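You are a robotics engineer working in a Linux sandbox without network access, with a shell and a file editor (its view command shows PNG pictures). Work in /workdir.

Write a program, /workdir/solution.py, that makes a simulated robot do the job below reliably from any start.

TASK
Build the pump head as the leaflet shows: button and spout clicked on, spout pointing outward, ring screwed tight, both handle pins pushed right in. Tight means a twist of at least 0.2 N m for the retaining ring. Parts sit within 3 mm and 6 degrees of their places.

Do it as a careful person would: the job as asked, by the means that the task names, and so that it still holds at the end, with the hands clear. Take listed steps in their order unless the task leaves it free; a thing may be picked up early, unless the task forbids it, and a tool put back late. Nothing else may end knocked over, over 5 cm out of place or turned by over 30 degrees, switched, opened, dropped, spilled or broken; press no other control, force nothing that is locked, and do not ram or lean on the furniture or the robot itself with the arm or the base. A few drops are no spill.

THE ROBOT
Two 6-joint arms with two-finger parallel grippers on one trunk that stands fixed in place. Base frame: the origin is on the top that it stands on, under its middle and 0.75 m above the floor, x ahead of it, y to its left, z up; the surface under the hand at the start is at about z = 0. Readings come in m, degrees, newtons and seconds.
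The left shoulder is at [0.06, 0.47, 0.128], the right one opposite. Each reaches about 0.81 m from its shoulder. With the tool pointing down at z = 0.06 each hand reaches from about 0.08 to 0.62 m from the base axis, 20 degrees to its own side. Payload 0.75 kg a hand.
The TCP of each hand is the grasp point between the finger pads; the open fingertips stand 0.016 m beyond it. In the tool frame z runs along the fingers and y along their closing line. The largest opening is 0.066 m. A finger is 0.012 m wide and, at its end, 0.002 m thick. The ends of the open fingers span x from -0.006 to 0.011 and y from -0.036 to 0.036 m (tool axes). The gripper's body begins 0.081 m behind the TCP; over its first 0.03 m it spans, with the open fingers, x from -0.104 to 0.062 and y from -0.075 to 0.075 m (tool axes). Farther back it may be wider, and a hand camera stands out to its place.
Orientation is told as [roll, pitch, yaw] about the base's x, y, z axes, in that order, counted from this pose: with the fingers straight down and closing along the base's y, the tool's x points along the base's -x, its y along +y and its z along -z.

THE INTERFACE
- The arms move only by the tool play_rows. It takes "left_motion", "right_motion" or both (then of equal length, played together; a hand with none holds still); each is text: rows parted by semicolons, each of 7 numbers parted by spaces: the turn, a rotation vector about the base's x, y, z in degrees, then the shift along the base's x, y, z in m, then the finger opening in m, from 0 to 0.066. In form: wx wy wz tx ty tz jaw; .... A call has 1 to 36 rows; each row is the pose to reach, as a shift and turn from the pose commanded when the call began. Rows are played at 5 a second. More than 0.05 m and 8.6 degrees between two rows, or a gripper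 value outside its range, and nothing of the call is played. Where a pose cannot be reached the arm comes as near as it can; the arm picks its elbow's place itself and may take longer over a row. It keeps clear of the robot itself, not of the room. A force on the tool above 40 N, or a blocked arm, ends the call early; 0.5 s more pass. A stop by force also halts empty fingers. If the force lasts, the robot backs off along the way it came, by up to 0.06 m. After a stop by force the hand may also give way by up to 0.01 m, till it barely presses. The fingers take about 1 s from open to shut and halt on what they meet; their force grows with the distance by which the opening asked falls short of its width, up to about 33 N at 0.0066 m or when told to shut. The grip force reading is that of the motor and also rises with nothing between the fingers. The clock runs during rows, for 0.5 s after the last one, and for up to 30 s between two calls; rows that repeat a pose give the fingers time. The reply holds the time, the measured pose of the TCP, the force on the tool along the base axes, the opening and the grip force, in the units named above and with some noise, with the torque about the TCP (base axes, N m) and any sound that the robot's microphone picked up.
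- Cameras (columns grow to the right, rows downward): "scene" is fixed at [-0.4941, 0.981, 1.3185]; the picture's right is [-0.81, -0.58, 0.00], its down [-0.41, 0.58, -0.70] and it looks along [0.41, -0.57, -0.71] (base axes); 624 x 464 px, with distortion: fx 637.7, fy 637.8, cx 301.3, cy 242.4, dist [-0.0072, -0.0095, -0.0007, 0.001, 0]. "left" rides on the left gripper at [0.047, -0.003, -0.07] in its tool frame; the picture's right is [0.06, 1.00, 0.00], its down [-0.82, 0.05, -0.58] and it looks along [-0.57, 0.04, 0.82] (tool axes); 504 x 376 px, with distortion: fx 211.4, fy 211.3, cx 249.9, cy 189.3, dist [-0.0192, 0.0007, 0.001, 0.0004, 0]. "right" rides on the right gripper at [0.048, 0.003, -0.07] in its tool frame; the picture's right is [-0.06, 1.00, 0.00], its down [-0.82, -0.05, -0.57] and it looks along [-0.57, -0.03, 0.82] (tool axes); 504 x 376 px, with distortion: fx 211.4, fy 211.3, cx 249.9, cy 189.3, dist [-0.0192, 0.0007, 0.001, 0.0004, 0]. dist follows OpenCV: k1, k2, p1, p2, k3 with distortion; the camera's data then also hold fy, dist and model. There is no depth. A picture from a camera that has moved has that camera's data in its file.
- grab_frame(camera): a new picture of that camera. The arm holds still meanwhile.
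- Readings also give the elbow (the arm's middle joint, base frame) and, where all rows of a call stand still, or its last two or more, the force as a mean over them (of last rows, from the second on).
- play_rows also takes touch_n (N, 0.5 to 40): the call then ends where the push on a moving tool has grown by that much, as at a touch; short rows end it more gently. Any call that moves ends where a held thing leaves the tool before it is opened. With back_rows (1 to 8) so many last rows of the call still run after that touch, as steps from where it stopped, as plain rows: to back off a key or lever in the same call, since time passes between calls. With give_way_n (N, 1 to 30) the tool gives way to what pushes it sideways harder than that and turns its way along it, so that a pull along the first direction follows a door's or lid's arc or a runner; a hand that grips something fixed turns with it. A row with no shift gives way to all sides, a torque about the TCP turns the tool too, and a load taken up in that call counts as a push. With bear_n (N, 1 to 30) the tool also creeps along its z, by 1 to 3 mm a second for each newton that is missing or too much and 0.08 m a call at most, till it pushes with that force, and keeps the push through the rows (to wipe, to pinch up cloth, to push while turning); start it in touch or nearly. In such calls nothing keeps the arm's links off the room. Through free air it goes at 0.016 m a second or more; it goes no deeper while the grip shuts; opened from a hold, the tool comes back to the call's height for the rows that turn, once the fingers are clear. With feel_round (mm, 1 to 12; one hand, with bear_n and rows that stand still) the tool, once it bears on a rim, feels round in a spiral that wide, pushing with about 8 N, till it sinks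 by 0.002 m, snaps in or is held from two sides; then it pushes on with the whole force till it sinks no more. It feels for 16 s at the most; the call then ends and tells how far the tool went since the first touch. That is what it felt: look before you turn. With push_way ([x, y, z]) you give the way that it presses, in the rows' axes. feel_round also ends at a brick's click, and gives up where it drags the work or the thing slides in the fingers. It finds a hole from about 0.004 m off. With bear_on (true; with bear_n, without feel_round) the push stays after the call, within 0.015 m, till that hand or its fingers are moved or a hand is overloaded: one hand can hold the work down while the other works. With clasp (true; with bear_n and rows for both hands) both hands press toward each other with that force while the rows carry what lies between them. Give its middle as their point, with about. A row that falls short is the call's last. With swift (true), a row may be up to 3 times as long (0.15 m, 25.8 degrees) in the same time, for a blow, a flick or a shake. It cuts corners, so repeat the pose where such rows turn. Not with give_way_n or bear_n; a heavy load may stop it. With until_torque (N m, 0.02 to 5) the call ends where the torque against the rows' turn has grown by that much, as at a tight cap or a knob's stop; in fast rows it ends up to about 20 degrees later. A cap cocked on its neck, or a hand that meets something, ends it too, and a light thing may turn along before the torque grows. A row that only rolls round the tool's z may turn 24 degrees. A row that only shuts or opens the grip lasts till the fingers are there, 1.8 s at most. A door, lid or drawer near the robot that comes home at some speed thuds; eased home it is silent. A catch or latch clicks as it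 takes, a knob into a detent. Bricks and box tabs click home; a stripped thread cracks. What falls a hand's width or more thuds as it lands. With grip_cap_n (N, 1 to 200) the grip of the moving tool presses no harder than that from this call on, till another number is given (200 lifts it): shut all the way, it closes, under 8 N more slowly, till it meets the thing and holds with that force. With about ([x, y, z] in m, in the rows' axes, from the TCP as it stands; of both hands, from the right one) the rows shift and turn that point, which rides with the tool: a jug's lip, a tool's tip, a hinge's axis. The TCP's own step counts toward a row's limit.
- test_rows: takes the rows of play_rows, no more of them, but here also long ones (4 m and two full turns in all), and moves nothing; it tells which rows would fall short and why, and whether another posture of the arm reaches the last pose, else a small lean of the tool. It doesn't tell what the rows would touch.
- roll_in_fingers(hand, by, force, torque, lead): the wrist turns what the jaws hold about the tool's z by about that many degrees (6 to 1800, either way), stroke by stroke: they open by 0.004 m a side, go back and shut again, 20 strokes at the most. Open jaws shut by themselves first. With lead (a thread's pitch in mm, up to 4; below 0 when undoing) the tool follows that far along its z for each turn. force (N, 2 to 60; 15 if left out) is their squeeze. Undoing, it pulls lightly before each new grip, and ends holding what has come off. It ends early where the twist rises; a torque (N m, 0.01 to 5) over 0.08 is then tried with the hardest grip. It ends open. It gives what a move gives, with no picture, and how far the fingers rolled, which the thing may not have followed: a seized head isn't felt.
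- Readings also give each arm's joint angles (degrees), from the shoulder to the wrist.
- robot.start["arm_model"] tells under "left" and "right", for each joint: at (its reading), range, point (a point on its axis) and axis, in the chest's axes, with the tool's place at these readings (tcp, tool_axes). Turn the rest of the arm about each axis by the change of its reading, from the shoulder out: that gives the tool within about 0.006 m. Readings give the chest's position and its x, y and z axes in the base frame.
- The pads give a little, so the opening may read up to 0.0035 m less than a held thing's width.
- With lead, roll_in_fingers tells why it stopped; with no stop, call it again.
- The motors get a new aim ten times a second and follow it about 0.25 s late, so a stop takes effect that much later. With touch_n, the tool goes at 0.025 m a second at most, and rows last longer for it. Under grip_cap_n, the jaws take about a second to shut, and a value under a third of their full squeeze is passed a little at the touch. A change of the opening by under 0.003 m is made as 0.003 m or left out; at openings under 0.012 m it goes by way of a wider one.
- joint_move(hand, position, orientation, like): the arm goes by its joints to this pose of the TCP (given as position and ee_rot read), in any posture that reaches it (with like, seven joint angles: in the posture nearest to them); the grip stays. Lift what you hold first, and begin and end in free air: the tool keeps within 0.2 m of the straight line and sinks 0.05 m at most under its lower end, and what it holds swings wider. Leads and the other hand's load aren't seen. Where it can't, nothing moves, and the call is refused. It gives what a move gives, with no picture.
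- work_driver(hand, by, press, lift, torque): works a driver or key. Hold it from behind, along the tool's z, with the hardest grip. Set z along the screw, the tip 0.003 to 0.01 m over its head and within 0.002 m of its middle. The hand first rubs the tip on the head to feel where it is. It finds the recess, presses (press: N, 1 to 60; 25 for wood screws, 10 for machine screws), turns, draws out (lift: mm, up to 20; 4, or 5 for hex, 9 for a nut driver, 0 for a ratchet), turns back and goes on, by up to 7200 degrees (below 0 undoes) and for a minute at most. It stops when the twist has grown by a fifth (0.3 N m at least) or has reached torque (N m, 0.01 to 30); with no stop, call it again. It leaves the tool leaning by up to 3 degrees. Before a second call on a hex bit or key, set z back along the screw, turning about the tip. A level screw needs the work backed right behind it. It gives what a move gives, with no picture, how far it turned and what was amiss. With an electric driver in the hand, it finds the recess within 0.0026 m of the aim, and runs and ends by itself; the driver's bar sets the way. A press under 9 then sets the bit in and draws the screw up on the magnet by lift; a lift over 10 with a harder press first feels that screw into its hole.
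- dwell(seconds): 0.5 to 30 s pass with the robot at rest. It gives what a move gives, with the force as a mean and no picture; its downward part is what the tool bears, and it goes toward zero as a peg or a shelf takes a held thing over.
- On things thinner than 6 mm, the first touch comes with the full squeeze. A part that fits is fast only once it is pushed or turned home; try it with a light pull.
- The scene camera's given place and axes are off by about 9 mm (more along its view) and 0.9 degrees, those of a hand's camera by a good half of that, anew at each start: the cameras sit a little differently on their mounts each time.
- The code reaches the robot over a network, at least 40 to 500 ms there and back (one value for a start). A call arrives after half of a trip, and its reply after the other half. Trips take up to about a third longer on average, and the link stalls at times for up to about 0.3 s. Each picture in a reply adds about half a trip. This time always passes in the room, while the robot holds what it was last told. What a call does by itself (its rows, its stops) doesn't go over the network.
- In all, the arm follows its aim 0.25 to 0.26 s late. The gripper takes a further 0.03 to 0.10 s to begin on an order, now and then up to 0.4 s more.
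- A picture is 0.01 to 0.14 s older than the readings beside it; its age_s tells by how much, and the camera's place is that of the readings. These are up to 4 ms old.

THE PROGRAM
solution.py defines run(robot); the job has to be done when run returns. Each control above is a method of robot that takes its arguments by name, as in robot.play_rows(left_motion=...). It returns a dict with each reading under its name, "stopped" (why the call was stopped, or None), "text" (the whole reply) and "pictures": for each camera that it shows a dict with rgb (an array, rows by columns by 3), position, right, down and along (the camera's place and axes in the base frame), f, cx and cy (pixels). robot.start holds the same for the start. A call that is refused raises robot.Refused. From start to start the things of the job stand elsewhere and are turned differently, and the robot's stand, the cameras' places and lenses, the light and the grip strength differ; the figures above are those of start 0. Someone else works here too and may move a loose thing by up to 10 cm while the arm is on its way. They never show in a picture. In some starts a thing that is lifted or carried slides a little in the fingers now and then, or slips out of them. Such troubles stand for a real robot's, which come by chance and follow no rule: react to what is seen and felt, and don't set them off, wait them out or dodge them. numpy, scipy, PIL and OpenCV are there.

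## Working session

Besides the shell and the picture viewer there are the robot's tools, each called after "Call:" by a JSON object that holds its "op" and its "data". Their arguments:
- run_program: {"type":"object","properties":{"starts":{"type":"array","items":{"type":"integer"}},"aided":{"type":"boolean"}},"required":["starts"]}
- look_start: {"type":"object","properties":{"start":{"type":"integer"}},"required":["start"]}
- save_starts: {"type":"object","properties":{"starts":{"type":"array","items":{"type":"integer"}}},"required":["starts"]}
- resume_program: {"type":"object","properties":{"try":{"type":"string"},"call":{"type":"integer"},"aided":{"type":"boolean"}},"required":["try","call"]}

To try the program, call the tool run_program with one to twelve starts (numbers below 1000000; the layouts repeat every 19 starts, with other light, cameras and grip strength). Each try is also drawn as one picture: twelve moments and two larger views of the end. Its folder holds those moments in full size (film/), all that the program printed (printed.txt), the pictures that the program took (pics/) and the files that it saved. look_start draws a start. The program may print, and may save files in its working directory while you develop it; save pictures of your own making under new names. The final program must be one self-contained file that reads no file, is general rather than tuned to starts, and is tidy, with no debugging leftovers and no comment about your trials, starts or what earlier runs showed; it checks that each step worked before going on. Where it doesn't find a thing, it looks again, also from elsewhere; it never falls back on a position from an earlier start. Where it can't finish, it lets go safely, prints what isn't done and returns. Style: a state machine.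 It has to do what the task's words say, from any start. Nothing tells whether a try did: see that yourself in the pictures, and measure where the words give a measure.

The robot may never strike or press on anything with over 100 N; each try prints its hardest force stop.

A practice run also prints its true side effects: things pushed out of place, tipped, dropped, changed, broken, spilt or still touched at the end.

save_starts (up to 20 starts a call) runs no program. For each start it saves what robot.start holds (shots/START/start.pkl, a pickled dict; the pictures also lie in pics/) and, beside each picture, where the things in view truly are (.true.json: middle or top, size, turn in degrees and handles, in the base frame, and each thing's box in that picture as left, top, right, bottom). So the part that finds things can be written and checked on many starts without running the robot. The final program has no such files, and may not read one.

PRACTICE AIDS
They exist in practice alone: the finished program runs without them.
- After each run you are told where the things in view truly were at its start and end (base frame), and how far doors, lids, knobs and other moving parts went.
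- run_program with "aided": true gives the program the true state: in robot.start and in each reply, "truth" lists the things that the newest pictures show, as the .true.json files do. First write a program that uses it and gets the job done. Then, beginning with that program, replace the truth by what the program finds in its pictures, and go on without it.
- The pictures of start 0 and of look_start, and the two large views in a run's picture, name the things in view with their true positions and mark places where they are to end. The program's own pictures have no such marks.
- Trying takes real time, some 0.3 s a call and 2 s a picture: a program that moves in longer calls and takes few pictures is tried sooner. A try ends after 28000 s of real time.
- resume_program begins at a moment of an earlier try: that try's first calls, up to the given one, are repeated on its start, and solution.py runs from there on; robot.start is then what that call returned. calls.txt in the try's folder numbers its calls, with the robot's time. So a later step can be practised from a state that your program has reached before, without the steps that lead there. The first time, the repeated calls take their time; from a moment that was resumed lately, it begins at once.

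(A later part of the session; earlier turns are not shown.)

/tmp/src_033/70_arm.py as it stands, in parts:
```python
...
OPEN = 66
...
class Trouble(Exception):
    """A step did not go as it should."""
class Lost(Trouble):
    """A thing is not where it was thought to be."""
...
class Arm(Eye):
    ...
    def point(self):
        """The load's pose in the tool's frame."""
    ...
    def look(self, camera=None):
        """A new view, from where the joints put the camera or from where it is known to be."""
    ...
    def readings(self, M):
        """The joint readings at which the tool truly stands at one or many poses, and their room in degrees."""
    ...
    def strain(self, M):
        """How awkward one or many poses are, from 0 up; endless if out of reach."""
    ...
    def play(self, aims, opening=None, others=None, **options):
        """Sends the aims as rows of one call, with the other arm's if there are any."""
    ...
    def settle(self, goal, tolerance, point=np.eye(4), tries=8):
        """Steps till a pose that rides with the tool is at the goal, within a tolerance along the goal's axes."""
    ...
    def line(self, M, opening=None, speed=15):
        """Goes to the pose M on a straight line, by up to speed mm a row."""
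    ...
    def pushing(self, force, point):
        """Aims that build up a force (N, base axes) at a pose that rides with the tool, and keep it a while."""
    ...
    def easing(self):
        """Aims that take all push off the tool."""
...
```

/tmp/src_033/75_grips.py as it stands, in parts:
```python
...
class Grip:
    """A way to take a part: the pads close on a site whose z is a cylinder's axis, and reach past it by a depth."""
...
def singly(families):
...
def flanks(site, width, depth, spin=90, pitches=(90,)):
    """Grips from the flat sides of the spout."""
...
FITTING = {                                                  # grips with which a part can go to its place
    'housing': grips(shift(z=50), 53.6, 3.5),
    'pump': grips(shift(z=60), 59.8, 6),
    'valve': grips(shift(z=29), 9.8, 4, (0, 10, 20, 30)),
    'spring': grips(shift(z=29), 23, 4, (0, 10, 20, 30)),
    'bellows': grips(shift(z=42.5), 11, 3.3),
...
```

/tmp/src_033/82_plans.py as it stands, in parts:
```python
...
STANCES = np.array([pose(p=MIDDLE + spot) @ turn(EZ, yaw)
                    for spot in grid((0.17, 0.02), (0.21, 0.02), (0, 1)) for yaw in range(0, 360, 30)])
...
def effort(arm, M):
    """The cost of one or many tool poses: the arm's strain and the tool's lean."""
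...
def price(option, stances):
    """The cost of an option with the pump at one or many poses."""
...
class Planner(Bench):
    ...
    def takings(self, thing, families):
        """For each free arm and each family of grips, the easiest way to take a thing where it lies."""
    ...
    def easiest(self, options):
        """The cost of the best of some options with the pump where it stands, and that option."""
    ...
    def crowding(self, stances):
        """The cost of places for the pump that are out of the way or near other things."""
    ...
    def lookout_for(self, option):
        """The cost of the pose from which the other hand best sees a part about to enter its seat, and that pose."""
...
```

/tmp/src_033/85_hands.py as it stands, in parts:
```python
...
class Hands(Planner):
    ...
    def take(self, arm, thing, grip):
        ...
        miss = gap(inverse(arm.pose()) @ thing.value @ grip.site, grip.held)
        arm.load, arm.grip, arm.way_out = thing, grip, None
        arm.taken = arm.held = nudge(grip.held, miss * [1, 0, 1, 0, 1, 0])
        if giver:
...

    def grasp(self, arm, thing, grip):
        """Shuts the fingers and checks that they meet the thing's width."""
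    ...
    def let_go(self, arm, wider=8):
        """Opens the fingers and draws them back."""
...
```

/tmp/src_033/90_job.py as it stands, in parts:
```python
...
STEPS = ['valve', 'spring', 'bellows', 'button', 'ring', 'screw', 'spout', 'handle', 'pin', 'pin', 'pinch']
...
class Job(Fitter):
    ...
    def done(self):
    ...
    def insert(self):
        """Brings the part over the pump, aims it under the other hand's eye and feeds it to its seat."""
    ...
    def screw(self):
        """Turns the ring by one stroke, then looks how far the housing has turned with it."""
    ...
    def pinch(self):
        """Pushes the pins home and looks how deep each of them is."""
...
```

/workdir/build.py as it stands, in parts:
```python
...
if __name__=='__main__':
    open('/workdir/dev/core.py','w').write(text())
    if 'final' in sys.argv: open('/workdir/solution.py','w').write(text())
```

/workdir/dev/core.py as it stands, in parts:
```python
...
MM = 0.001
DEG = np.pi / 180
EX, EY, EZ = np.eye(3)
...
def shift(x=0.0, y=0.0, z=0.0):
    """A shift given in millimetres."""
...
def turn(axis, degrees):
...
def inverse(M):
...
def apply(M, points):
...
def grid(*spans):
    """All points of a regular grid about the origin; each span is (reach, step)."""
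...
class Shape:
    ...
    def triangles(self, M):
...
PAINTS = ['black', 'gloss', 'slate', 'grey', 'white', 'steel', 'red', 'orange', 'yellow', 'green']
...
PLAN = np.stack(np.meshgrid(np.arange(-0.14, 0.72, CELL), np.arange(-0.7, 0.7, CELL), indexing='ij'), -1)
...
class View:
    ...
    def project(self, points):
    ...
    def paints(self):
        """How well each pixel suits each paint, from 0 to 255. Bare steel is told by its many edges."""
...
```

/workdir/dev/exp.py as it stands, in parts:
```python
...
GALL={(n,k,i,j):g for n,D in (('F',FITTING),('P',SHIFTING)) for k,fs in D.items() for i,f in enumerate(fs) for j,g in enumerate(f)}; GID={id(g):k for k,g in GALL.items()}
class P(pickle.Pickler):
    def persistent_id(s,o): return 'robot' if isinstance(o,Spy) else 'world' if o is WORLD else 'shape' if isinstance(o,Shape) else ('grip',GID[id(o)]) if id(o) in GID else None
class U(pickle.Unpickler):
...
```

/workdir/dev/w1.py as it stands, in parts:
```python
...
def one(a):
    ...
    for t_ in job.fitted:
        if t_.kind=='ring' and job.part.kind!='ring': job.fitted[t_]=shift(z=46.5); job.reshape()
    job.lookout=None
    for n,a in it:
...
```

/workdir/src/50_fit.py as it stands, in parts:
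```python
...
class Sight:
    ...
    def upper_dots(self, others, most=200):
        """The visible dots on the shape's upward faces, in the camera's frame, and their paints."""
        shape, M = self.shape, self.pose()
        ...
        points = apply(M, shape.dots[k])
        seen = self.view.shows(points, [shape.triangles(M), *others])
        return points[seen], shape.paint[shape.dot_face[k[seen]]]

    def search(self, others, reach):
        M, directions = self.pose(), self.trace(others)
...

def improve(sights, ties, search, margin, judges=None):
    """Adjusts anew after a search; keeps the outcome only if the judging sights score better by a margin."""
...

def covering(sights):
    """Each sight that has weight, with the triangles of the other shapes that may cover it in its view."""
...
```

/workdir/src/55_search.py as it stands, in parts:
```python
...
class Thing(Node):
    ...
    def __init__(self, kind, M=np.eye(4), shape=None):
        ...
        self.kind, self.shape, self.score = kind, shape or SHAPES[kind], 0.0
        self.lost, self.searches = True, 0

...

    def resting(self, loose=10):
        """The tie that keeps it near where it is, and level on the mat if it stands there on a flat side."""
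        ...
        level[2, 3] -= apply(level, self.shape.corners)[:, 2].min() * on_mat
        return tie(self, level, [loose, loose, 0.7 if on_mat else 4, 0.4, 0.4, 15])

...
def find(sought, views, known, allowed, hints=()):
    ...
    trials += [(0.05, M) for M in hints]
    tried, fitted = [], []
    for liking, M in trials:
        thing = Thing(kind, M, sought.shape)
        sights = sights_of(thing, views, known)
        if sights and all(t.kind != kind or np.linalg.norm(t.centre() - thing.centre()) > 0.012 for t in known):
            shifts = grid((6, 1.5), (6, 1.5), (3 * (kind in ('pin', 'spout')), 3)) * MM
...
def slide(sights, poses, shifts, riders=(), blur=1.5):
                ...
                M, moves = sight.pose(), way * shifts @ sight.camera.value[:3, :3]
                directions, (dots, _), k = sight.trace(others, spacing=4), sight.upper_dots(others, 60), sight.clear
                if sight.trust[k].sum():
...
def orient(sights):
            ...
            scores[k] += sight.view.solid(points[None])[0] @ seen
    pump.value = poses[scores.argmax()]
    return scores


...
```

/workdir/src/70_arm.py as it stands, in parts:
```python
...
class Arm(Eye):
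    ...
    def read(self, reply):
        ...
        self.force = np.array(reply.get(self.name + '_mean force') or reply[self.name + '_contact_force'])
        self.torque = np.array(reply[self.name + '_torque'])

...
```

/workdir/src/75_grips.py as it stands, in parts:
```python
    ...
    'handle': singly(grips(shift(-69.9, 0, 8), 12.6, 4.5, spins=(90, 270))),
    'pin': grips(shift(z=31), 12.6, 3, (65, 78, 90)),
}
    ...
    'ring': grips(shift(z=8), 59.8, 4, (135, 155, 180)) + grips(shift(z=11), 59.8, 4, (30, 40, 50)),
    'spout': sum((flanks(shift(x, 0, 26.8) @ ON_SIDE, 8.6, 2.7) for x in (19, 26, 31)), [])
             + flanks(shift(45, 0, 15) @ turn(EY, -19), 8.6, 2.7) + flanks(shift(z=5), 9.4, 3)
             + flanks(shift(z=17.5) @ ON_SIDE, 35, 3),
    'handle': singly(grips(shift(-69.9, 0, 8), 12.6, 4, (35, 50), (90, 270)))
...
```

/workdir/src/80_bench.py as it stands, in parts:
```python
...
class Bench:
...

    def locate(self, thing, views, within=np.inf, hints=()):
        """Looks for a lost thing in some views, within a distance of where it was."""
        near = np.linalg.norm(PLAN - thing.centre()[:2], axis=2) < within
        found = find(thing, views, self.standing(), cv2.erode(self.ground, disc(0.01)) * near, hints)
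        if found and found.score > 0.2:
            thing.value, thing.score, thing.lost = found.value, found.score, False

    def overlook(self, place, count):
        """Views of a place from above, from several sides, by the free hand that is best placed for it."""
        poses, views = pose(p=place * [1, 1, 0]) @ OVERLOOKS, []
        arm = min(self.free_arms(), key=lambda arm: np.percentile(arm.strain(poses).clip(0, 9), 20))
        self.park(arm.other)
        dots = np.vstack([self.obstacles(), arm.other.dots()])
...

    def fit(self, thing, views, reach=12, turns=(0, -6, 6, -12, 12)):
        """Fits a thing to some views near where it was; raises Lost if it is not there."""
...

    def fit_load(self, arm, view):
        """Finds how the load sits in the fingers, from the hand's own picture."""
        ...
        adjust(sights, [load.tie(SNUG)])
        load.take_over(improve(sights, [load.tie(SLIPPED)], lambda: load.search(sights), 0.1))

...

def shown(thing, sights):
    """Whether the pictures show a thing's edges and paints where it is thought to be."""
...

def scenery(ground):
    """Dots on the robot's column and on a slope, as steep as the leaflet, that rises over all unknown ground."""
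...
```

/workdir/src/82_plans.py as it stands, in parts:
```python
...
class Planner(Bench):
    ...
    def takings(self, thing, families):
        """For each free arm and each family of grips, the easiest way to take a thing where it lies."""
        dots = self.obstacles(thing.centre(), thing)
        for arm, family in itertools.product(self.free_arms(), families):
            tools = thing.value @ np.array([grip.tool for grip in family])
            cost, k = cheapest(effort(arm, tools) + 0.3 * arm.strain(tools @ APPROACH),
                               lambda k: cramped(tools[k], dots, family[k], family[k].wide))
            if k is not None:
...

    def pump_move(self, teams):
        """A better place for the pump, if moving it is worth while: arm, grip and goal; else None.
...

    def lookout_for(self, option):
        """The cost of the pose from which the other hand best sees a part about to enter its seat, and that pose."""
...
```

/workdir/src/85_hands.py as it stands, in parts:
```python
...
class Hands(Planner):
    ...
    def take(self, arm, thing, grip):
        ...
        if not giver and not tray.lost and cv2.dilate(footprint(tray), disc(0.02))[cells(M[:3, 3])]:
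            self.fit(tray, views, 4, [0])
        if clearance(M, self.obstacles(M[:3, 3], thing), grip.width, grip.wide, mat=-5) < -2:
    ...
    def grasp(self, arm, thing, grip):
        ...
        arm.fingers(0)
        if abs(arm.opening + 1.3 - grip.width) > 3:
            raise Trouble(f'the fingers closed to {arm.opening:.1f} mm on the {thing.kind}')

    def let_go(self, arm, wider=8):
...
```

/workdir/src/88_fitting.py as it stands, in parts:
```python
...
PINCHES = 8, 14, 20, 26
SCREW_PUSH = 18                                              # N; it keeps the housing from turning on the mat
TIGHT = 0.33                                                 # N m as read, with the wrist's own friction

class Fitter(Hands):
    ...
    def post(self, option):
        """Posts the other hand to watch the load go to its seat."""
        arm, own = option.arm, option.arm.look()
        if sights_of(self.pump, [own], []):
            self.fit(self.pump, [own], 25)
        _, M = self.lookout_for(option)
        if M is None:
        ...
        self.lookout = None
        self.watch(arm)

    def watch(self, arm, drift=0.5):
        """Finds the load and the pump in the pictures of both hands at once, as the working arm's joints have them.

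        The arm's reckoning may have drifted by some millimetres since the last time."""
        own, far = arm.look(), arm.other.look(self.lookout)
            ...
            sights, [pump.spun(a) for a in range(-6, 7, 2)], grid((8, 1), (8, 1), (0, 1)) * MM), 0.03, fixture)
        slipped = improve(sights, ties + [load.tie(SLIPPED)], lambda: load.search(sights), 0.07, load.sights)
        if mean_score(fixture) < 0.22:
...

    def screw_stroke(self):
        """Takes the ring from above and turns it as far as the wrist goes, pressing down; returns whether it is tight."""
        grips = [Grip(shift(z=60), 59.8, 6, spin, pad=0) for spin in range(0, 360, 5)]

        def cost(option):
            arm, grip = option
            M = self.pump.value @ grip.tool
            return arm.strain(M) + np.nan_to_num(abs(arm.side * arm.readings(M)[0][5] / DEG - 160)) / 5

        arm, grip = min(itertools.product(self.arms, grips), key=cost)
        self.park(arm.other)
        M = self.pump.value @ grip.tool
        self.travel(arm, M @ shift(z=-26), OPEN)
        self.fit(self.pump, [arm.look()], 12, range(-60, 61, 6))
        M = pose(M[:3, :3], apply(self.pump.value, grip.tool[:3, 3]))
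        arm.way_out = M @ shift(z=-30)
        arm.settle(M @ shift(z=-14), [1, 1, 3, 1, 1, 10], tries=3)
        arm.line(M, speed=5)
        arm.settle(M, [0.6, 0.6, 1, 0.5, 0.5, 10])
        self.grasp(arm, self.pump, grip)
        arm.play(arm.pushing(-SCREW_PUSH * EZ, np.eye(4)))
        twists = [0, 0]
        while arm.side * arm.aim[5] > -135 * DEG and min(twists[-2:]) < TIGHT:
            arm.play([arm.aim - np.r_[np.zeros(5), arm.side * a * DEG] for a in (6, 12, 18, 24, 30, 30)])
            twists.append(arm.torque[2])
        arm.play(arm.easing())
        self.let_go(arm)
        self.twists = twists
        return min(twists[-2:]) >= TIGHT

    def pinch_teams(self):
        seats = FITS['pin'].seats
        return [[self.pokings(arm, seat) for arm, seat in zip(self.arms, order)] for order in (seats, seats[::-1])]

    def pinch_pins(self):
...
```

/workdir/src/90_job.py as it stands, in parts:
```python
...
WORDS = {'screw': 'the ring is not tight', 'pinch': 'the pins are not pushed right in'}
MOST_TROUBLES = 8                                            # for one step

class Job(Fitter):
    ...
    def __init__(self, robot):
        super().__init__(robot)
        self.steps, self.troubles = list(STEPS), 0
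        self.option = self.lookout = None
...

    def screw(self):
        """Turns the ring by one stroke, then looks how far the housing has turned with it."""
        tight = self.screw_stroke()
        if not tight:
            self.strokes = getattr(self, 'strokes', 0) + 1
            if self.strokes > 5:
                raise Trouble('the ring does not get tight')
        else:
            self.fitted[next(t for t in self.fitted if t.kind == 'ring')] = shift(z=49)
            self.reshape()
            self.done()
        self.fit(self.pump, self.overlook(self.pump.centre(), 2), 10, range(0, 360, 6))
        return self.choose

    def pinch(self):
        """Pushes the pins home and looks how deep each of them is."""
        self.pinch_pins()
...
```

```bash
cd /workdir/dev; cat > /tmp/e.py <<'E'
import sys; sys.path.insert(0,'/workdir/dev')
from ed import *
cut('50_fit.py','def improve(','def covering(','''def improve(sights, ties, search, margin, judges):
    """Adjusts anew after a search; keeps the outcome only if the judging sights score better by a margin."""
    poses, score = {node: node.value for s in sights for node in (s.node, s.camera)}, mean_score(judges)
    scores = {sight: (sight.score, sight.count) for sight in sights}
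    search()
    adjust(sights, ties)
    GAIN.append(mean_score(judges) - score)
    if mean_score(judges) > score + margin:
        return True
    for node in poses:
        node.value = poses[node]
    for sight in sights:
        sight.score, sight.count = scores[sight]
    return False

GAIN = []


''')
sub('50_fit.py',('''    def search(self, others, reach):''','''    def paint_marks(self, others):
        """How well the picture suits the paint at each visible dot of the shape, but for those on glossy walls."""
        shape, M = self.shape, self.pose()
        faces, points = shape.dot_face[shape.few], apply(M, shape.dots[shape.few])
        seen = self.view.shows(points, [shape.triangles(M), *others])
        seen &= (shape.paint[faces] != PAINTS.index('gloss')) | (shape.normals[faces, 2] > 0.5)
        columns, rows = self.view.project(points[seen]).round().astype(int).T
        return self.view.paints()[rows, columns, shape.paint[faces[seen]]] / 255

    def search(self, others, reach):'''),
 ('''in the camera's frame, and their paints."""''','''in the camera's frame."""'''),
 ('''        seen = self.view.shows(points, [shape.triangles(M), *others])
        return points[seen], shape.paint[shape.dot_face[k[seen]]]''','''        return points[self.view.shows(points, [shape.triangles(M), *others])]'''))
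sub('55_search.py',('directions, (dots, _), k =','directions, dots, k ='),
 ('''    def resting(self, loose=10):''','''    def resting(self, loose=10, sinking=0.7):'''),
 ('0.7 if on_mat else 4','sinking if on_mat else 4'),
 ('''    pump.value = poses[scores.argmax()]
    return scores
''','''    pump.value = poses[scores.argmax()]
'''),
 ("self.lost, self.searches = True, 0","self.lost, self.searches, self.mirages = True, 0, []"))
cut('80_bench.py','    def locate(','    def overlook(','''    def locate(self, thing, views, within=np.inf, hints=()):
        """Looks for a lost thing in some views, within a distance of where it was and not where it was disproved."""
        near = np.linalg.norm(PLAN - thing.centre()[:2], axis=2) < within
        for spot in thing.mirages:
            near &= np.linalg.norm(PLAN - spot[:2], axis=2) > 0.012
        found = find(thing, views, self.standing(), cv2.erode(self.ground, disc(0.01)) * near, hints)
        if found and found.score > 0.2:
            thing.value, thing.score, thing.lost = found.value, found.score, False
            if thing is self.pump:
                self.refit(thing, views, 4, None)

''')
cut('80_bench.py','    def fit(self','    def fit_load(','''    def refit(self, thing, views, reach=12, turns=(0, -6, 6, -12, 12)):
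        """Fits a thing to some views near where it was; returns False if they show that it is not there.

        With no turns to try, it may be turned any way."""
        for arm in self.arms:
            if arm.load and arm.load is not thing:
                arm.load.value = arm.pose() @ arm.point()
        before, sights = thing.value, sights_of(thing, views, [t for t in self.things if not t.lost])
        if len(paint_marks(sights)) < 4:
            return True
        if self.holder(thing):
            slide(sights, [before], grid(*[(min(reach, 6), 1)] * 3) * MM)
            adjust(sights, [tie(thing, thing.value.copy(), [3, 3, 3, 1.5, 1.5, 1.5])], (4, 2, 2))
        else:
            shifts = grid(*[(reach, 1 + reach / 40)] * 2, (3, 3)) * MM
            if turns is None:
                slide(sights, [before], shifts)
                orient(sights)
                turns, shifts = (0, -4, 4), grid((3, 1), (3, 1), (0, 1)) * MM
            upright = thing.kind in ROUND and abs(before[2, 2]) > 0.9
            slide(sights, [thing.spun(a) for a in turns[:1 if upright else None]], shifts)
            adjust(sights, [thing.resting(sinking=3)], (4, 2, 2))
        if not shown(thing, sights):
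            thing.value = before
        return thing.value is not before

    def fit(self, thing, *details, **more):
        if not self.refit(thing, *details, **more):
            raise Lost(thing)

''')
sub('80_bench.py',("lambda: load.search(sights), 0.1))","lambda: load.search(sights), 0.1, load.sights))"))
cut('80_bench.py','def shown(','def scenery(','''def paint_marks(sights):
    return [mark for sight, others in (covering(sights) if sights else []) for mark in sight.paint_marks(others)]


def shown(thing, sights):
    """Whether the pictures show a thing's edges and paints where it is thought to be."""
    thing.score, thing.paint = mean_score(sights), np.mean(paint_marks(sights) + [0])
    return thing.score > (0.22 if thing.kind == 'housing' else 0.27) and thing.paint > 0.35


''')
sub('82_plans.py',('''        dots = self.obstacles(thing.centre(), thing)
''','''        dots, mat = self.obstacles(thing.centre(), thing), thing.lowest() / MM * (thing.lowest() < 5 * MM)
'''),("family[k], family[k].wide))","family[k], family[k].wide, mat))"))
cut('82_plans.py','    def pump_move(','    def lookout_for(','''    def trouble_at(self, stance, teams):
        """The cost of a step with the pump at some pose, with all that would hinder the hands and their sight."""
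        now, self.pump.value = self.pump.value, stance
        cost = min(sum(self.easiest(role)[0] for role in team) for team in teams)
        self.pump.value = now
        return cost

    def pump_move(self, teams):
        """A better place for the pump, if moving it is worth while: arm, grip and goal; else None.

        Each team lists roles that have to be filled at once, and each role lists its options."""
        stances = np.vstack([[self.pump.value], STANCES])
        costs, gaps = self.crowding(stances)
        staying = costs[0] + 2 * self.trouble_at(self.pump.value, teams)
        stances, costs = STANCES[gaps[1:] > 5], costs[1:][gaps[1:] > 5]
        least = np.min([sum(functools.reduce(np.minimum, (price(o, stances) for o in role), np.inf + costs)
                            for role in team) for team in teams], 0)
        families = FITTING['pump' if any(t.kind == 'ring' for t in self.fitted) else 'housing']
        routes = list(self.takings(self.pump, singly(families)))
        if not routes:
            return None
        carrying = 0.25 * np.array([route.cost + effort(route.arm, stances @ route.tool) for route in routes])
        costs += carrying.min(0) + 2 * np.linalg.norm(stances[:, :3, 3] - self.pump.value[:3, 3], axis=1)
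        rough, best = costs + 2 * least, (staying - 2.5, None)
        for _ in range(16):
            k = rough.argmin()
            if rough[k] < best[0]:
                route, total = routes[carrying[:, k].argmin()], costs[k] + 2 * self.trouble_at(stances[k], teams)
                best = min(best, (total, (route.arm, route.grip, stances[k])), key=first)
                rough[np.linalg.norm((stances - stances[k])[:, :2] * [1, 1, 1, 8], axis=(1, 2)) < 0.6] = np.inf
        return best[1]

''')
sub('75_grips.py',("'pin': grips(shift(z=31), 12.6, 3, (65, 78, 90)),","'pin': grips(shift(z=30.5), 12.6, 4, (60, 70, 80))[3:],"),
 ("8.6, 2.7) for x in (19, 26, 31)","8.6, 4) for x in (19, 26, 31)"),("turn(EY, -19), 8.6, 2.7) + flanks(shift(z=5), 9.4, 3)","turn(EY, -19), 8.6, 4) + flanks(shift(z=5), 9.4, 4)"),
 ("ON_SIDE, 35, 3)","ON_SIDE, 35, 4)"))
sub('85_hands.py',("            self.fit(tray, views, 4, [0])","            self.refit(tray, views, 4, [0])"),
 ("        arm.line(M, speed=5)\n        arm.settle(M, [1, 1, 0.8","        M = M @ shift(z=min(1.5 * thing.misses, 4))\n        arm.line(M, speed=5)\n        arm.settle(M, [1, 1, 0.8"),
 ("        if abs(arm.opening + 1.3 - grip.width) > 3:\n","        if abs(arm.opening + 1.3 - grip.width) > 3:\n            thing.misses += 1\n"))
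sub('55_search.py',("self.lost, self.searches, self.mirages = True, 0, []","self.lost, self.searches, self.misses, self.mirages = True, 0, 0, []"))
sub('88_fitting.py',('''        arm, own = option.arm, option.arm.look()
        if sights_of(self.pump, [own], []):
            self.fit(self.pump, [own], 25)
''','''        arm = option.arm
        self.fit(self.pump, [arm.look()], 25)
'''),("def watch(self, arm, drift=0.5):","def watch(self, arm, drift=0.5, free=True):"),
 ('''since the last time."""''','''since the last time. Only a load that is free
        of the pump is seen well enough to tell whether it has slipped."""'''),
 ("slipped = improve(sights, ties + [load.tie(SLIPPED)], lambda: load.search(sights), 0.07, load.sights)","slipped = free and improve(sights, ties + [load.tie(SLIPPED)], lambda: load.search(sights), 0.1, load.sights)"),
 ("            self.watch(arm)\n            if self.off(arm.load, seat)[2] > out + 2.4:","            self.watch(arm, free=False)\n            if self.off(arm.load, seat)[2] > out + 2.4:"),
 ("SCREW_PUSH = 18                                              # N; it keeps the housing from turning on the mat\nTIGHT = 0.33 ","TIGHT = 0.25 "))
cut('88_fitting.py','    def screw_stroke(','    def pinch_teams(','''    def screw_stroke(self):
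        """Takes the ring from above and turns it till it resists or the wrist ends; returns how far it turned freely.

        Pressing down keeps the housing from turning on the mat before the ring is tight."""
        grips = [Grip(shift(z=62), 59.8, 5, spin, pad=0) for spin in range(0, 360, 5)]

        def cost(option):
            arm, grip = option
            M = self.pump.value @ grip.tool
            return arm.strain(M) + np.nan_to_num(abs(arm.side * arm.readings(M)[0][5] / DEG - 160)) / 5

        arm, grip = min(itertools.product(self.arms, grips), key=cost)
        self.park(arm.other)
        M = self.pump.value @ grip.tool
        self.travel(arm, M @ shift(z=-35), OPEN)
        self.fit(self.pump, [arm.look()], 20, None)
        M = pose(M[:3, :3], apply(self.pump.value, grip.tool[:3, 3]))
        arm.way_out = M @ shift(z=-30)
        arm.line(M @ shift(z=-16))
        arm.settle(M @ shift(z=-14), [1, 1, 3, 1, 1, 10], tries=3)
        arm.line(M, speed=5)
        arm.settle(M, [0.6, 0.6, 1, 0.5, 0.5, 10])
        self.grasp(arm, self.pump, grip)
        arm.play(arm.pushing(-min(0.8 * arm.squeeze, 24) * EZ, np.eye(4)))
        twists = []
        while arm.side * arm.aim[5] > -135 * DEG and sum(twist > TIGHT for twist in twists[-2:]) < 2:
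            arm.play([arm.aim - np.r_[np.zeros(5), arm.side * a * DEG] for a in (6, 12, 18, 24, 30, 30)])
            twists.append(arm.torque[2])
        arm.play(arm.easing())
        self.let_go(arm)
        self.twists = twists
        return 30 * sum(twist <= TIGHT for twist in twists)

''')
sub('70_arm.py',("        self.torque = np.array(reply[self.name + '_torque'])","        self.torque, self.squeeze = np.array(reply[self.name + '_torque']), reply[self.name + '_grip_force']"))
cut('90_job.py','    def screw(self','    def pinch(self','''    def screw(self):
        """Turns the ring by one stroke. It is tight once it resists from the start of a stroke."""
        ring, turned = next(t for t in self.fitted if t.kind == 'ring'), self.screw_stroke()
        self.strokes += 1
        self.fitted[ring] = shift(z=max(self.fitted[ring][2, 3] / MM - turned * LEAD / 360, SCREWED))
        self.reshape()
        if turned > 30:
            if self.strokes > 5:
                raise Trouble('the ring does not get tight')
            return self.screw
        self.fitted[ring] = shift(z=SCREWED)
        self.reshape()
        self.fit(self.pump, self.overlook(self.pump.centre(), 2), 10, None)
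        return self.done()

''')
sub('90_job.py',("self.steps, self.troubles = list(STEPS), 0","self.steps, self.troubles, self.strokes = list(STEPS), 0, 0"),
 ("MOST_TROUBLES = 8 ","LEAD, SCREWED = 3.7, 46.5                                    # the ring's travel in a turn, and its height when tight\nMOST_TROUBLES = 8 "),
 ('''        self.watch(arm)
        for _ in range(5):''','''        self.watch(arm, drift=1.5)
        for _ in range(5):'''))
E
python3 /tmp/e.py; cd ..; python3 build.py; cd dev; export OMP_NUM_THREADS=1 OPENBLAS_NUM_THREADS=1; timeout 570 python3 d3.py
```

```text
 1|tray 58/77 45/63|hous 32/46 31/46|hand 67/82 42/52|ring 67/83 46/53|butt 61/74 35/39|bell 58/73 41/43|valv 54/70 48/63|pin 47/62 22/32|pin 42/57 21/31|spou 30/38 26/34|spri 51/60 30/38 13s
 0|tray 52/71 38/57|hous 36/53 33/50|hand 58/73 36/46|ring 75/92 47/56|butt 48/64 26/32|bell 65/79 40/38|valv 51/68 29/44|pin 50/65 29/31|pin 47/62 18/26|spou 54/57 19/34|spri 53/61 27/32 13s
 2|tray 52/71 36/54|hous 44/60 38/54|hand 57/74 37/48|ring 76/93 45/53|butt 68/83 33/39|bell 65/77 38/41|valv 62/77 30/45|pin 54/69 35/43|pin 53/68 35/43|spou 66/78 21/36|spri 61/70 35/33 13s
 3|tray 48/63 37/52|hous 35/49 32/45|hand 57/73 35/45|ring 63/74 44/47|butt 53/68 34/40|bell 57/72 57/41|valv 63/80 29/44|pin 49/64 27/38|pin 42/57 29/39|spou 47/55 33/40|spri 53/65 26/31 13s
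 4|tray 57/76 45/63|hous 36/53 33/49|hand 54/72 31/42|ring 68/86 44/52|butt 63/79 33/40|bell 58/73 29/36|valv 62/78 50/65|pin 51/66 31/40|pin 49/64 29/38|spou 60/72 20/35|spri 60/70 32/34 12s
 5|tray 60/79 46/64|hous 36/52 33/49|hand 61/76 40/50|ring 75/92 41/50|butt 63/79 38/45|bell 56/69 40/36|valv 59/76 46/56|pin 53/68 29/39|pin 48/63 26/32|spou 44/51 19/34|spri 57/65 31/37 12s
 7|tray 54/72 42/60|hous 35/49 34/48|hand 61/76 38/48|ring 71/88 47/56|butt 65/82 30/37|bell 74/90 35/41|valv 65/81 37/52|pin 50/65 18/30|pin 49/64 18/30|spou 48/55 23/38|spri 53/61 24/38 12s
 6|tray 57/75 47/64|hous 38/53 34/49|hand 54/70 33/43|ring 69/83 48/52|butt 62/77 29/36|bell 53/67 35/43|valv 54/71 39/54|pin 48/63 31/41|pin 47/62 31/41|spou 48/59 39/49|spri 49/56 24/29 12s
 9|tray ??56/73|hous 34/51 33/49|hand 49/64 38/48|ring 48/65 33/41|butt 65/80 34/39|bell 63/76 43/40|valv 64/80 37/52|pin 48/63 33/42|pin 47/62 33/41|spou 51/64 19/34|spri 60/70 31/37 12s
 8|tray 53/71 42/59|hous 41/55 37/51|hand 63/78 41/51|ring 56/72 42/48|butt 62/79 41/48|bell 62/77 39/39|valv 64/80 28/43|pin 50/65 33/34|pin 49/64 29/38|spou 36/46 25/40|spri 63/75 28/34 13s
10|tray 52/71 40/58|hous 41/55 37/51|hand 60/74 36/46|ring 79/95 50/57|butt 56/72 30/37|bell 72/86 35/33|valv 66/83 36/51|pin 53/68 29/39|pin 51/66 29/37|spou 57/72 18/24|spri 62/73 14/29 12s
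11|tray 53/72 43/61|hous 33/50 33/49|hand 55/71 33/44|ring 62/77 46/51|butt 57/70 37/42|bell 53/68 39/41|valv 65/81 30/45|pin 53/68 32/34|pin 53/68 32/34|spou 54/65 20/35|spri 63/73 33/40 14s
12|tray 61/79 45/64|hous 46/62 41/57|hand 62/76 38/47|ring 79/95 49/55|butt 70/85 32/38|bell 69/82 49/40|valv ??67/84|pin 63/78 35/44|pin 56/71 33/42|spou 57/66 21/36|spri ??67/76 13s
13|tray 60/79 43/61|hous 36/48 33/45|hand 50/66 34/45|ring 66/79 40/44|butt 58/76 42/50|bell XX57/72|valv 61/78 38/53|pin 47/62 29/38|pin 45/60 26/34|spou 56/67 15/30|spri 58/69 28/34 13s
14|tray 62/81 45/64|hous 41/57 40/56|hand 57/72 33/43|ring 72/88 48/55|butt 59/73 37/42|bell 58/72 35/41|valv 64/81 31/46|pin 54/69 34/43|pin 52/67 34/40|spou 53/65 20/35|spri 62/69 36/37 13s
15|tray 47/66 35/53|hous 30/46 29/45|hand 58/73 33/42|ring 70/87 46/54|butt 55/71 36/44|bell 42/55 41/46|valv ??42/51|pin 44/59 23/32|pin 38/53 29/38|spou 50/59 22/37|spri 48/57 34/39 13s
16|tray 54/72 40/57|hous 39/55 36/51|hand 58/73 34/44|ring 65/81 41/48|butt 54/70 27/34|bell 63/75 60/39|valv 59/77 45/60|pin 50/65 27/37|pin 50/65 31/37|spou 61/71 23/38|spri 61/70 32/38 11s
17|tray 55/73 40/59|hous 36/52 32/48|hand 46/62 28/39|ring 56/70 38/44|butt 48/64 31/38|bell 43/56 35/19|valv 60/76 33/48|pin 52/67 30/39|pin 48/63 30/39|spou 30/40 28/34|spri 59/68 32/36 12s
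18|tray 58/76 47/66|hous 44/59|hand 63/79 36/47|ring 59/74 45/51|butt 64/80 40/47|bell 66/82 52/53|valv 69/85 40/55|pin 56/71 27/37|pin 54/69 29/35|spou 62/77 19/26|spri 64/76 38/40 12s
```

```bash
cd /workdir/dev; cat > /tmp/e.py <<'E'
import sys; sys.path.insert(0,'/workdir/dev')
from ed import *
sub('80_bench.py',('''        for spot in thing.mirages:
            near &= np.linalg.norm(PLAN - spot[:2], axis=2) > 0.012
''',''),(" and not where it was disproved.","."),
('''        if not self.refit(thing, *details, **more):
''','''        if not self.refit(thing, *details, **more):
            thing.mirages.append(thing.centre())
'''))
sub('55_search.py',("self.lost, self.searches, self.misses, self.mirages = True, 0, 0, []","self.lost, self.searches, self.misses = True, 0, 0\n        self.mirages = collections.deque(maxlen=2)           # the last places at which a close look did not find it"),
("    tried, fitted = [], []\n","    tried, fitted, excluded = [], [], [*sought.mirages, *(t.centre() for t in known if t.kind == kind)]\n"),
("all(t.kind != kind or np.linalg.norm(t.centre() - thing.centre()) > 0.012 for t in known)","all(np.linalg.norm(spot - thing.centre()) > 0.012 for spot in excluded)"))
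sub('85_hands.py',("        arm.load, arm.grip, arm.way_out = thing, grip, None\n","        arm.load, arm.grip, arm.way_out, thing.misses = thing, grip, None, 0\n        thing.mirages.clear()\n"))
E
python3 /tmp/e.py; cd ..; python3 build.py; cd dev; export OMP_NUM_THREADS=1 OPENBLAS_NUM_THREADS=1; timeout 570 python3 p1.py
```

```text
 0|val l 0.6 w1.2|spr r 3.6 w0.9|bel r 2.3 w0.6|but r 2.8 w0.7|rin r 2.4 w1.1|Ml(27,0,-149)|spo r*0,5 4.1 w1.4|han r 2.3 w1.7|pin l 1.5 w1.5|Ml(27,0,-30)|pin l 1.4 w0.9|pinch 5.4 18s
 1|val l 0.8 w1.0|spr l 1.0 w1.5|bel r 2.0 w0.6|but r 1.8 w0.7|rin r 2.4 w1.4|spo r*45,15 5.5 w1.6|Ml(27,0,59)|han r 0.9 w0.7|pin l 1.7 w1.0|Ml(27,0,180)|pin l 1.6 w1.5|pinch 4.9 20s
 3|val l 0.9 w1.1|spr l 1.0 w1.3|bel l 1.6 w0.5|RELAYr 1.9 (27,-15)|but r 1.8 w0.7|rin r 2.9 w1.5|spo l 1.4 w0.7|Ml(25,0,59)|han r 0.9 w0.7|pin l 2.1 w1.0|Ml(25,0,150)|pin l 1.6 w1.1|pinch 5.7 15s
 2|val l 1.8 w1.2|spr l 1.2 w1.2|bel r 1.0 w1.2|but r 1.8 w0.7|rin r 1.6 w1.2|spo r*0,5 5.4 w0.8|han r 1.5 w0.7|pin l 1.8 w1.9|Ml(27,2,180)|pin l 1.2 w1.5|pinch 4.9 18s
 4|val l 0.7 w1.1|spr l 0.9 w1.2|bel r 1.2 w0.7|but r 0.9 w0.9|rin r 1.5 w1.4|spo r*31,26 5.0 w0.6|han r 0.9 w0.9|pin l 1.4 w0.9|Ml(25,2,0)|pin l 1.5 w1.5|pinch 4.9 18s
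 5|val l 0.7 w1.0|spr l 1.0 w1.2|RELAYr 1.8 (18,-15)|bel r 0.9 w1.1|but r 1.0 w0.8|rin r 1.5 w1.2|spo r*0,5 4.3 w1.0|Ml(27,0,59)|han r 0.9 w0.8|pin l 1.7 w1.0|Ml(27,0,180)|pin l 1.5 w1.3|pinch 4.9 24s
 6|val l 1.8 w0.9|spr l 1.0 w1.3|bel l 1.3 w0.8|but r 1.8 w0.7|Ml(27,0,119)|rin r 1.2 w1.3|spo r*31,26 5.0 w0.6|han r 1.0 w0.9|pin l 1.7 w0.5|Mr(27,0,0)|pin l 1.6 w1.6|pinch 4.9 18s
 7|Mr(19,-10,-59)|val r 0.6 w1.0|spr l 2.5 w1.2|bel r 0.9 w0.7|but r 0.8 w0.9|rin r 3.1 w1.2|spo r*0,5 3.8 w1.0|Mr(19,-10,90)|han r 0.8 w0.8|pin r 1.7 w0.9|Mr(17,-6,180)|pin r 1.3 w1.6|pinch 6.3 15s
 9|val r 0.9 w1.1|spr l 2.3 w1.4|RELAYr 4.4 (30,-14)|bel r 0.8 w0.5|RELAYl 4.0 (27,15)|but l 1.7 w0.7|rin l 2.8 w1.1|Mr(25,0,59)|spo l*0,5 4.4 w1.0|Mr(25,0,-120)|han l 3.0 w0.9|pin NONE|pin r 4.6 w0.7|Ml(25,0,0)|pinch 4.9 20s
 8|val r 1.0 w1.1|spr r 1.7 w1.3|bel r 1.0 w0.5|but r 0.9 w0.8|rin r 2.1 w1.3|Mr(27,-2,-149)|spo r*0,5 4.3 w1.4|han r 1.7 w1.7|pin l 1.4 w1.5|Mr(27,0,-30)|pin l 1.8 w1.2|pinch 5.4 26s
10|val l 0.9 w1.0|spr l 1.1 w1.2|bel l 1.6 w0.8|but r 1.5 w1.0|rin r 2.5 w1.5|spo l 1.9 w1.8|han r 1.1 w1.6|pin l 1.1 w1.0|Ml(25,2,0)|pin l 1.5 w1.5|pinch 4.9 19s
11|val l 0.7 w1.1|spr l 0.8 w1.2|bel l 1.6 w1.0|but l 1.7 w0.8|rin r 2.5 w1.2|spo r*31,26 6.0 w1.8|Ml(27,0,59)|han r 0.9 w0.7|pin l 1.8 w1.0|Ml(27,0,-149)|pin l 1.4 w1.6|pinch 5.4 18s
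13|Mr(19,-10,0)|val r 1.5 w1.4|spr r 0.8 w1.5|bel r 0.7 w0.9|but r 0.7 w1.0|rin r 2.5 w1.5|spo r*31,26 3.9 w0.5|Mr(21,-10,59)|han r 0.8 w0.7|pin r 2.2 w0.6|Mr(23,-10,-149)|pin r 1.3 w1.4|pinch 6.1 14s
12|val l 1.8 w1.0|spr l 1.3 w1.2|bel l 0.7 w1.0|but r 1.0 w0.8|rin r 1.5 w1.2|Ml(27,0,-149)|spo r*0,5 3.7 w1.5|han r 2.3 w1.7|pin l 1.3 w1.6|Ml(27,0,0)|pin l 1.5 w1.6|pinch 4.9 25s
14|val r 1.0 w1.4|spr l 1.5 w1.4|bel r 2.1 w0.7|but r 1.7 w0.8|rin r 3.2 w1.1|spo r*0,5 5.2 w0.6|Ml(27,0,59)|han r 0.9 w0.7|pin l 2.0 w1.0|Ml(27,0,180)|pin l 1.4 w1.5|pinch 4.9 20s
15|val r*0,5 4.7 w1.4|spr l 2.9 w1.3|bel l 1.6 w0.6|but r 1.1 w1.3|rin r 2.5 w1.6|spo r*31,26 4.6 w1.4|Ml(27,0,59)|han r 0.9 w0.7|pin l 1.8 w1.0|Ml(27,0,-149)|pin l 1.7 w1.6|pinch 5.4 22s
16|val l 0.6 w1.0|spr l 0.9 w1.5|bel l 0.9 w0.8|but r 1.0 w0.8|rin r 2.4 w1.5|spo r*31,26 4.3 w0.6|Ml(25,0,59)|han r 1.0 w0.7|pin l 2.1 w1.0|Ml(25,0,180)|pin l 1.5 w1.5|pinch 4.9 18s
17|val l 0.7 w1.1|spr l 1.1 w1.2|bel r 1.7 w0.6|but l 1.4 w0.8|rin r 2.4 w1.2|Ml(27,0,-149)|spo r*45,15 3.9 w1.3|han r 2.2 w1.7|pin l 1.3 w1.6|Ml(27,0,0)|pin l 1.6 w1.5|pinch 4.9 24s
18|val l 1.4 w1.0|spr l 0.9 w1.3|bel l 1.0 w0.6|Ml(27,0,150)|but r 0.7 w0.8|rin r 1.4 w1.2|spo l 0.8 w1.5|han r 1.1 w1.4|pin l 1.7 w1.0|Mr(27,0,0)|pin l 1.5 w1.5|pinch 4.9 18s
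```

```bash
cd /workdir/dev; export OMP_NUM_THREADS=1 OPENBLAS_NUM_THREADS=1; python3 -c "
import resource,d3,p1
d3.one(0); print(resource.getrusage(0).ru_maxrss/1e3); p1.one(0); print(resource.getrusage(0).ru_maxrss/1e3)"; N=3 python3 w1.py 033_start0 valve handle pin | cut -c1-150; cat ../solution.py; free -m
```

```text
 0|tray 52/71 38/57|hous 36/53 33/50|hand 58/73 36/46|ring 75/92 47/56|butt 48/64 26/32|bell 65/79 40/38|valv 51/68 29/44|pin 50/65 29/31|pin 47/62 18/26|spou 54/57 19/34|spri 53/61 27/32 12s
293.092
 0|val l 0.6 w1.2|spr r 3.6 w0.9|bel r 2.3 w0.6|but r 2.8 w0.7|rin r 2.4 w1.1|Ml(27,0,-149)|spo r*0,5 4.1 w1.4|han r 2.3 w1.7|pin l 1.5 w1.5|Ml(27,0,-30)|pin l 1.4 w0.9|pinch 5.4 17s
293.092
import sys; sys.path.insert(0,'/workdir/dev')
from runner import go
def run(robot): go(robot,pics=1)
               total        used        free      shared  buff/cache   available
Mem:            3984         374        3393          13         445        3610
Swap:              0           0           0Traceback (most recent call last):
  File "/workdir/dev/w1.py", line 35, in <module>
    jobs=[(r,t) for r in runs for t in tags(r,['insert']) if restore(None,r,t).part.kind in kinds]
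                                                             ~~~~~~~^^^^^^^^^^
  File "/workdir/dev/exp.py", line 14, in restore
    u=U(open(f'/workdir/runs/{run}/state_{tag}.pkl','rb')); u.robot=robot; n,b=u.load()
                                                                               ~~~~~~^^
  File "/workdir/dev/exp.py", line 7, in persistent_load
    def persistent_load(s,k): return s.robot if k=='robot' else WORLD if k=='world' else None if k=='shape' else GALL[k[1]]
                                                                                                                 ~~~~^^^^^^
KeyError: ('F', 'pin', 5, 6)
```

```bash
cd /workdir/dev; python3 - <<'E'
s=open('exp.py').read()
s=s.replace("('grip',GID[id(o)]) if id(o) in GID else None","('G',GID[id(o)][:2],o.site,o.held,o.width) if id(o) in GID else None")
s=s.replace("else GALL[k[1]]","else grip(k)")
s=s.replace("class P(pickle","""def grip(k):
    if k[0]=='grip': return GALL.get(k[1]) or GALL[k[1][:2]+(0,0)]
    for key,g in GALL.items():
        if key[:2]==k[1] and np.allclose(g.site,k[2],atol=1e-6) and np.allclose(g.held,k[3],atol=1e-6): return g
    g=Grip(k[2],k[4],0); g.held=k[3]; g.tool=g.site@inverse(g.held); return g
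class P(pickle""")
s=s.replace("    b.reshape()\n","""    for o,new in [(t,Thing(t.kind)) for t in b.things+list(b.fitted)]:
        for k,v in vars(new).items():
            if not hasattr(o,k): setattr(o,k,v)
    b.reshape()
""")
open('exp.py','w').write(s)
E
export OMP_NUM_THREADS=1 OPENBLAS_NUM_THREADS=1;  N=3 python3 w1.py 033_start0 valve handle ring| cut -c1-150; cd ..; cat > solution.py <<'E'
import os,sys; sys.path.insert(0,'/workdir/dev')
from runner import go
def run(robot): go(robot)
E
head -3 dev/runner.py; env | grep -i thread
```

```text
_start0 66 valve   out  78.1 err [-1.  -0.9 -1.9] tilt  0.7/1 yaw -0.9 sc [42 39 55 27] gain [0 6] held [-1.1 -0.7  0.2]
_start0 69 valve   out  20.8 err [-1.1 -1.1 -2.2] tilt  1.2/1 yaw -0.8 sc [43 41 55 32] gain [0 9] held [-1.2 -0.8  0.1]
_start0 73 valve   out  14.2 err [-0.3 -1.5 -2.8] tilt  1.8/2 yaw -0.9 sc [42 38 58 36] gain [0 9] held [-1.3 -0.7  0. ]
_start0 245 ring    out  42.8 err [-1.   0.7 -0.7] tilt  1.3/1 yaw -0.5 sc [44 41 58 52] gain [0 0] held [ 0.4  0.2 -0. ]
_start0 248 ring    out  17.0 err [-0.3  0.5 -1.5] tilt  0.6/1 yaw -0.3 sc [43 40 59 61] gain [0 0] held [ 0.4  0.3 -0.1]
_start0 255 ring    out  11.4 err [-1.4  0.3 -2.1] tilt  0.8/1 yaw  0.4 sc [32 42 60 58] gain [0 0] held [ 0.3  0.4 -0.1]
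_start0 472 handle  out  61.6 err [ 0.6 -0.1  0.5] tilt  0.6/1 yaw -0.4 sc [40 44 37 38] gain [0 0] held [-0.3  0.9 -0.1]
_start0 475 handle  out  20.6 err [ 0.1 -0.5 -0.4] tilt  1.5/2 yaw -0.3 sc [45 38 36 52] gain [0 1] held [-0.2  1.3 -0.4]
_start0 481 handle  out  17.6 err [-0.2 -0.3 -0.5] tilt  1.4/2 yaw -0.7 sc [45 38 37 51] gain [0 2] held [-0.1  1.4 -0.4]
"Dev only: runs the state machine with a checkpoint before each state and a log in log.txt."
from exp import *
import traceback
OPENBLAS_NUM_THREADS=1
OMP_NUM_THREADS=1
```

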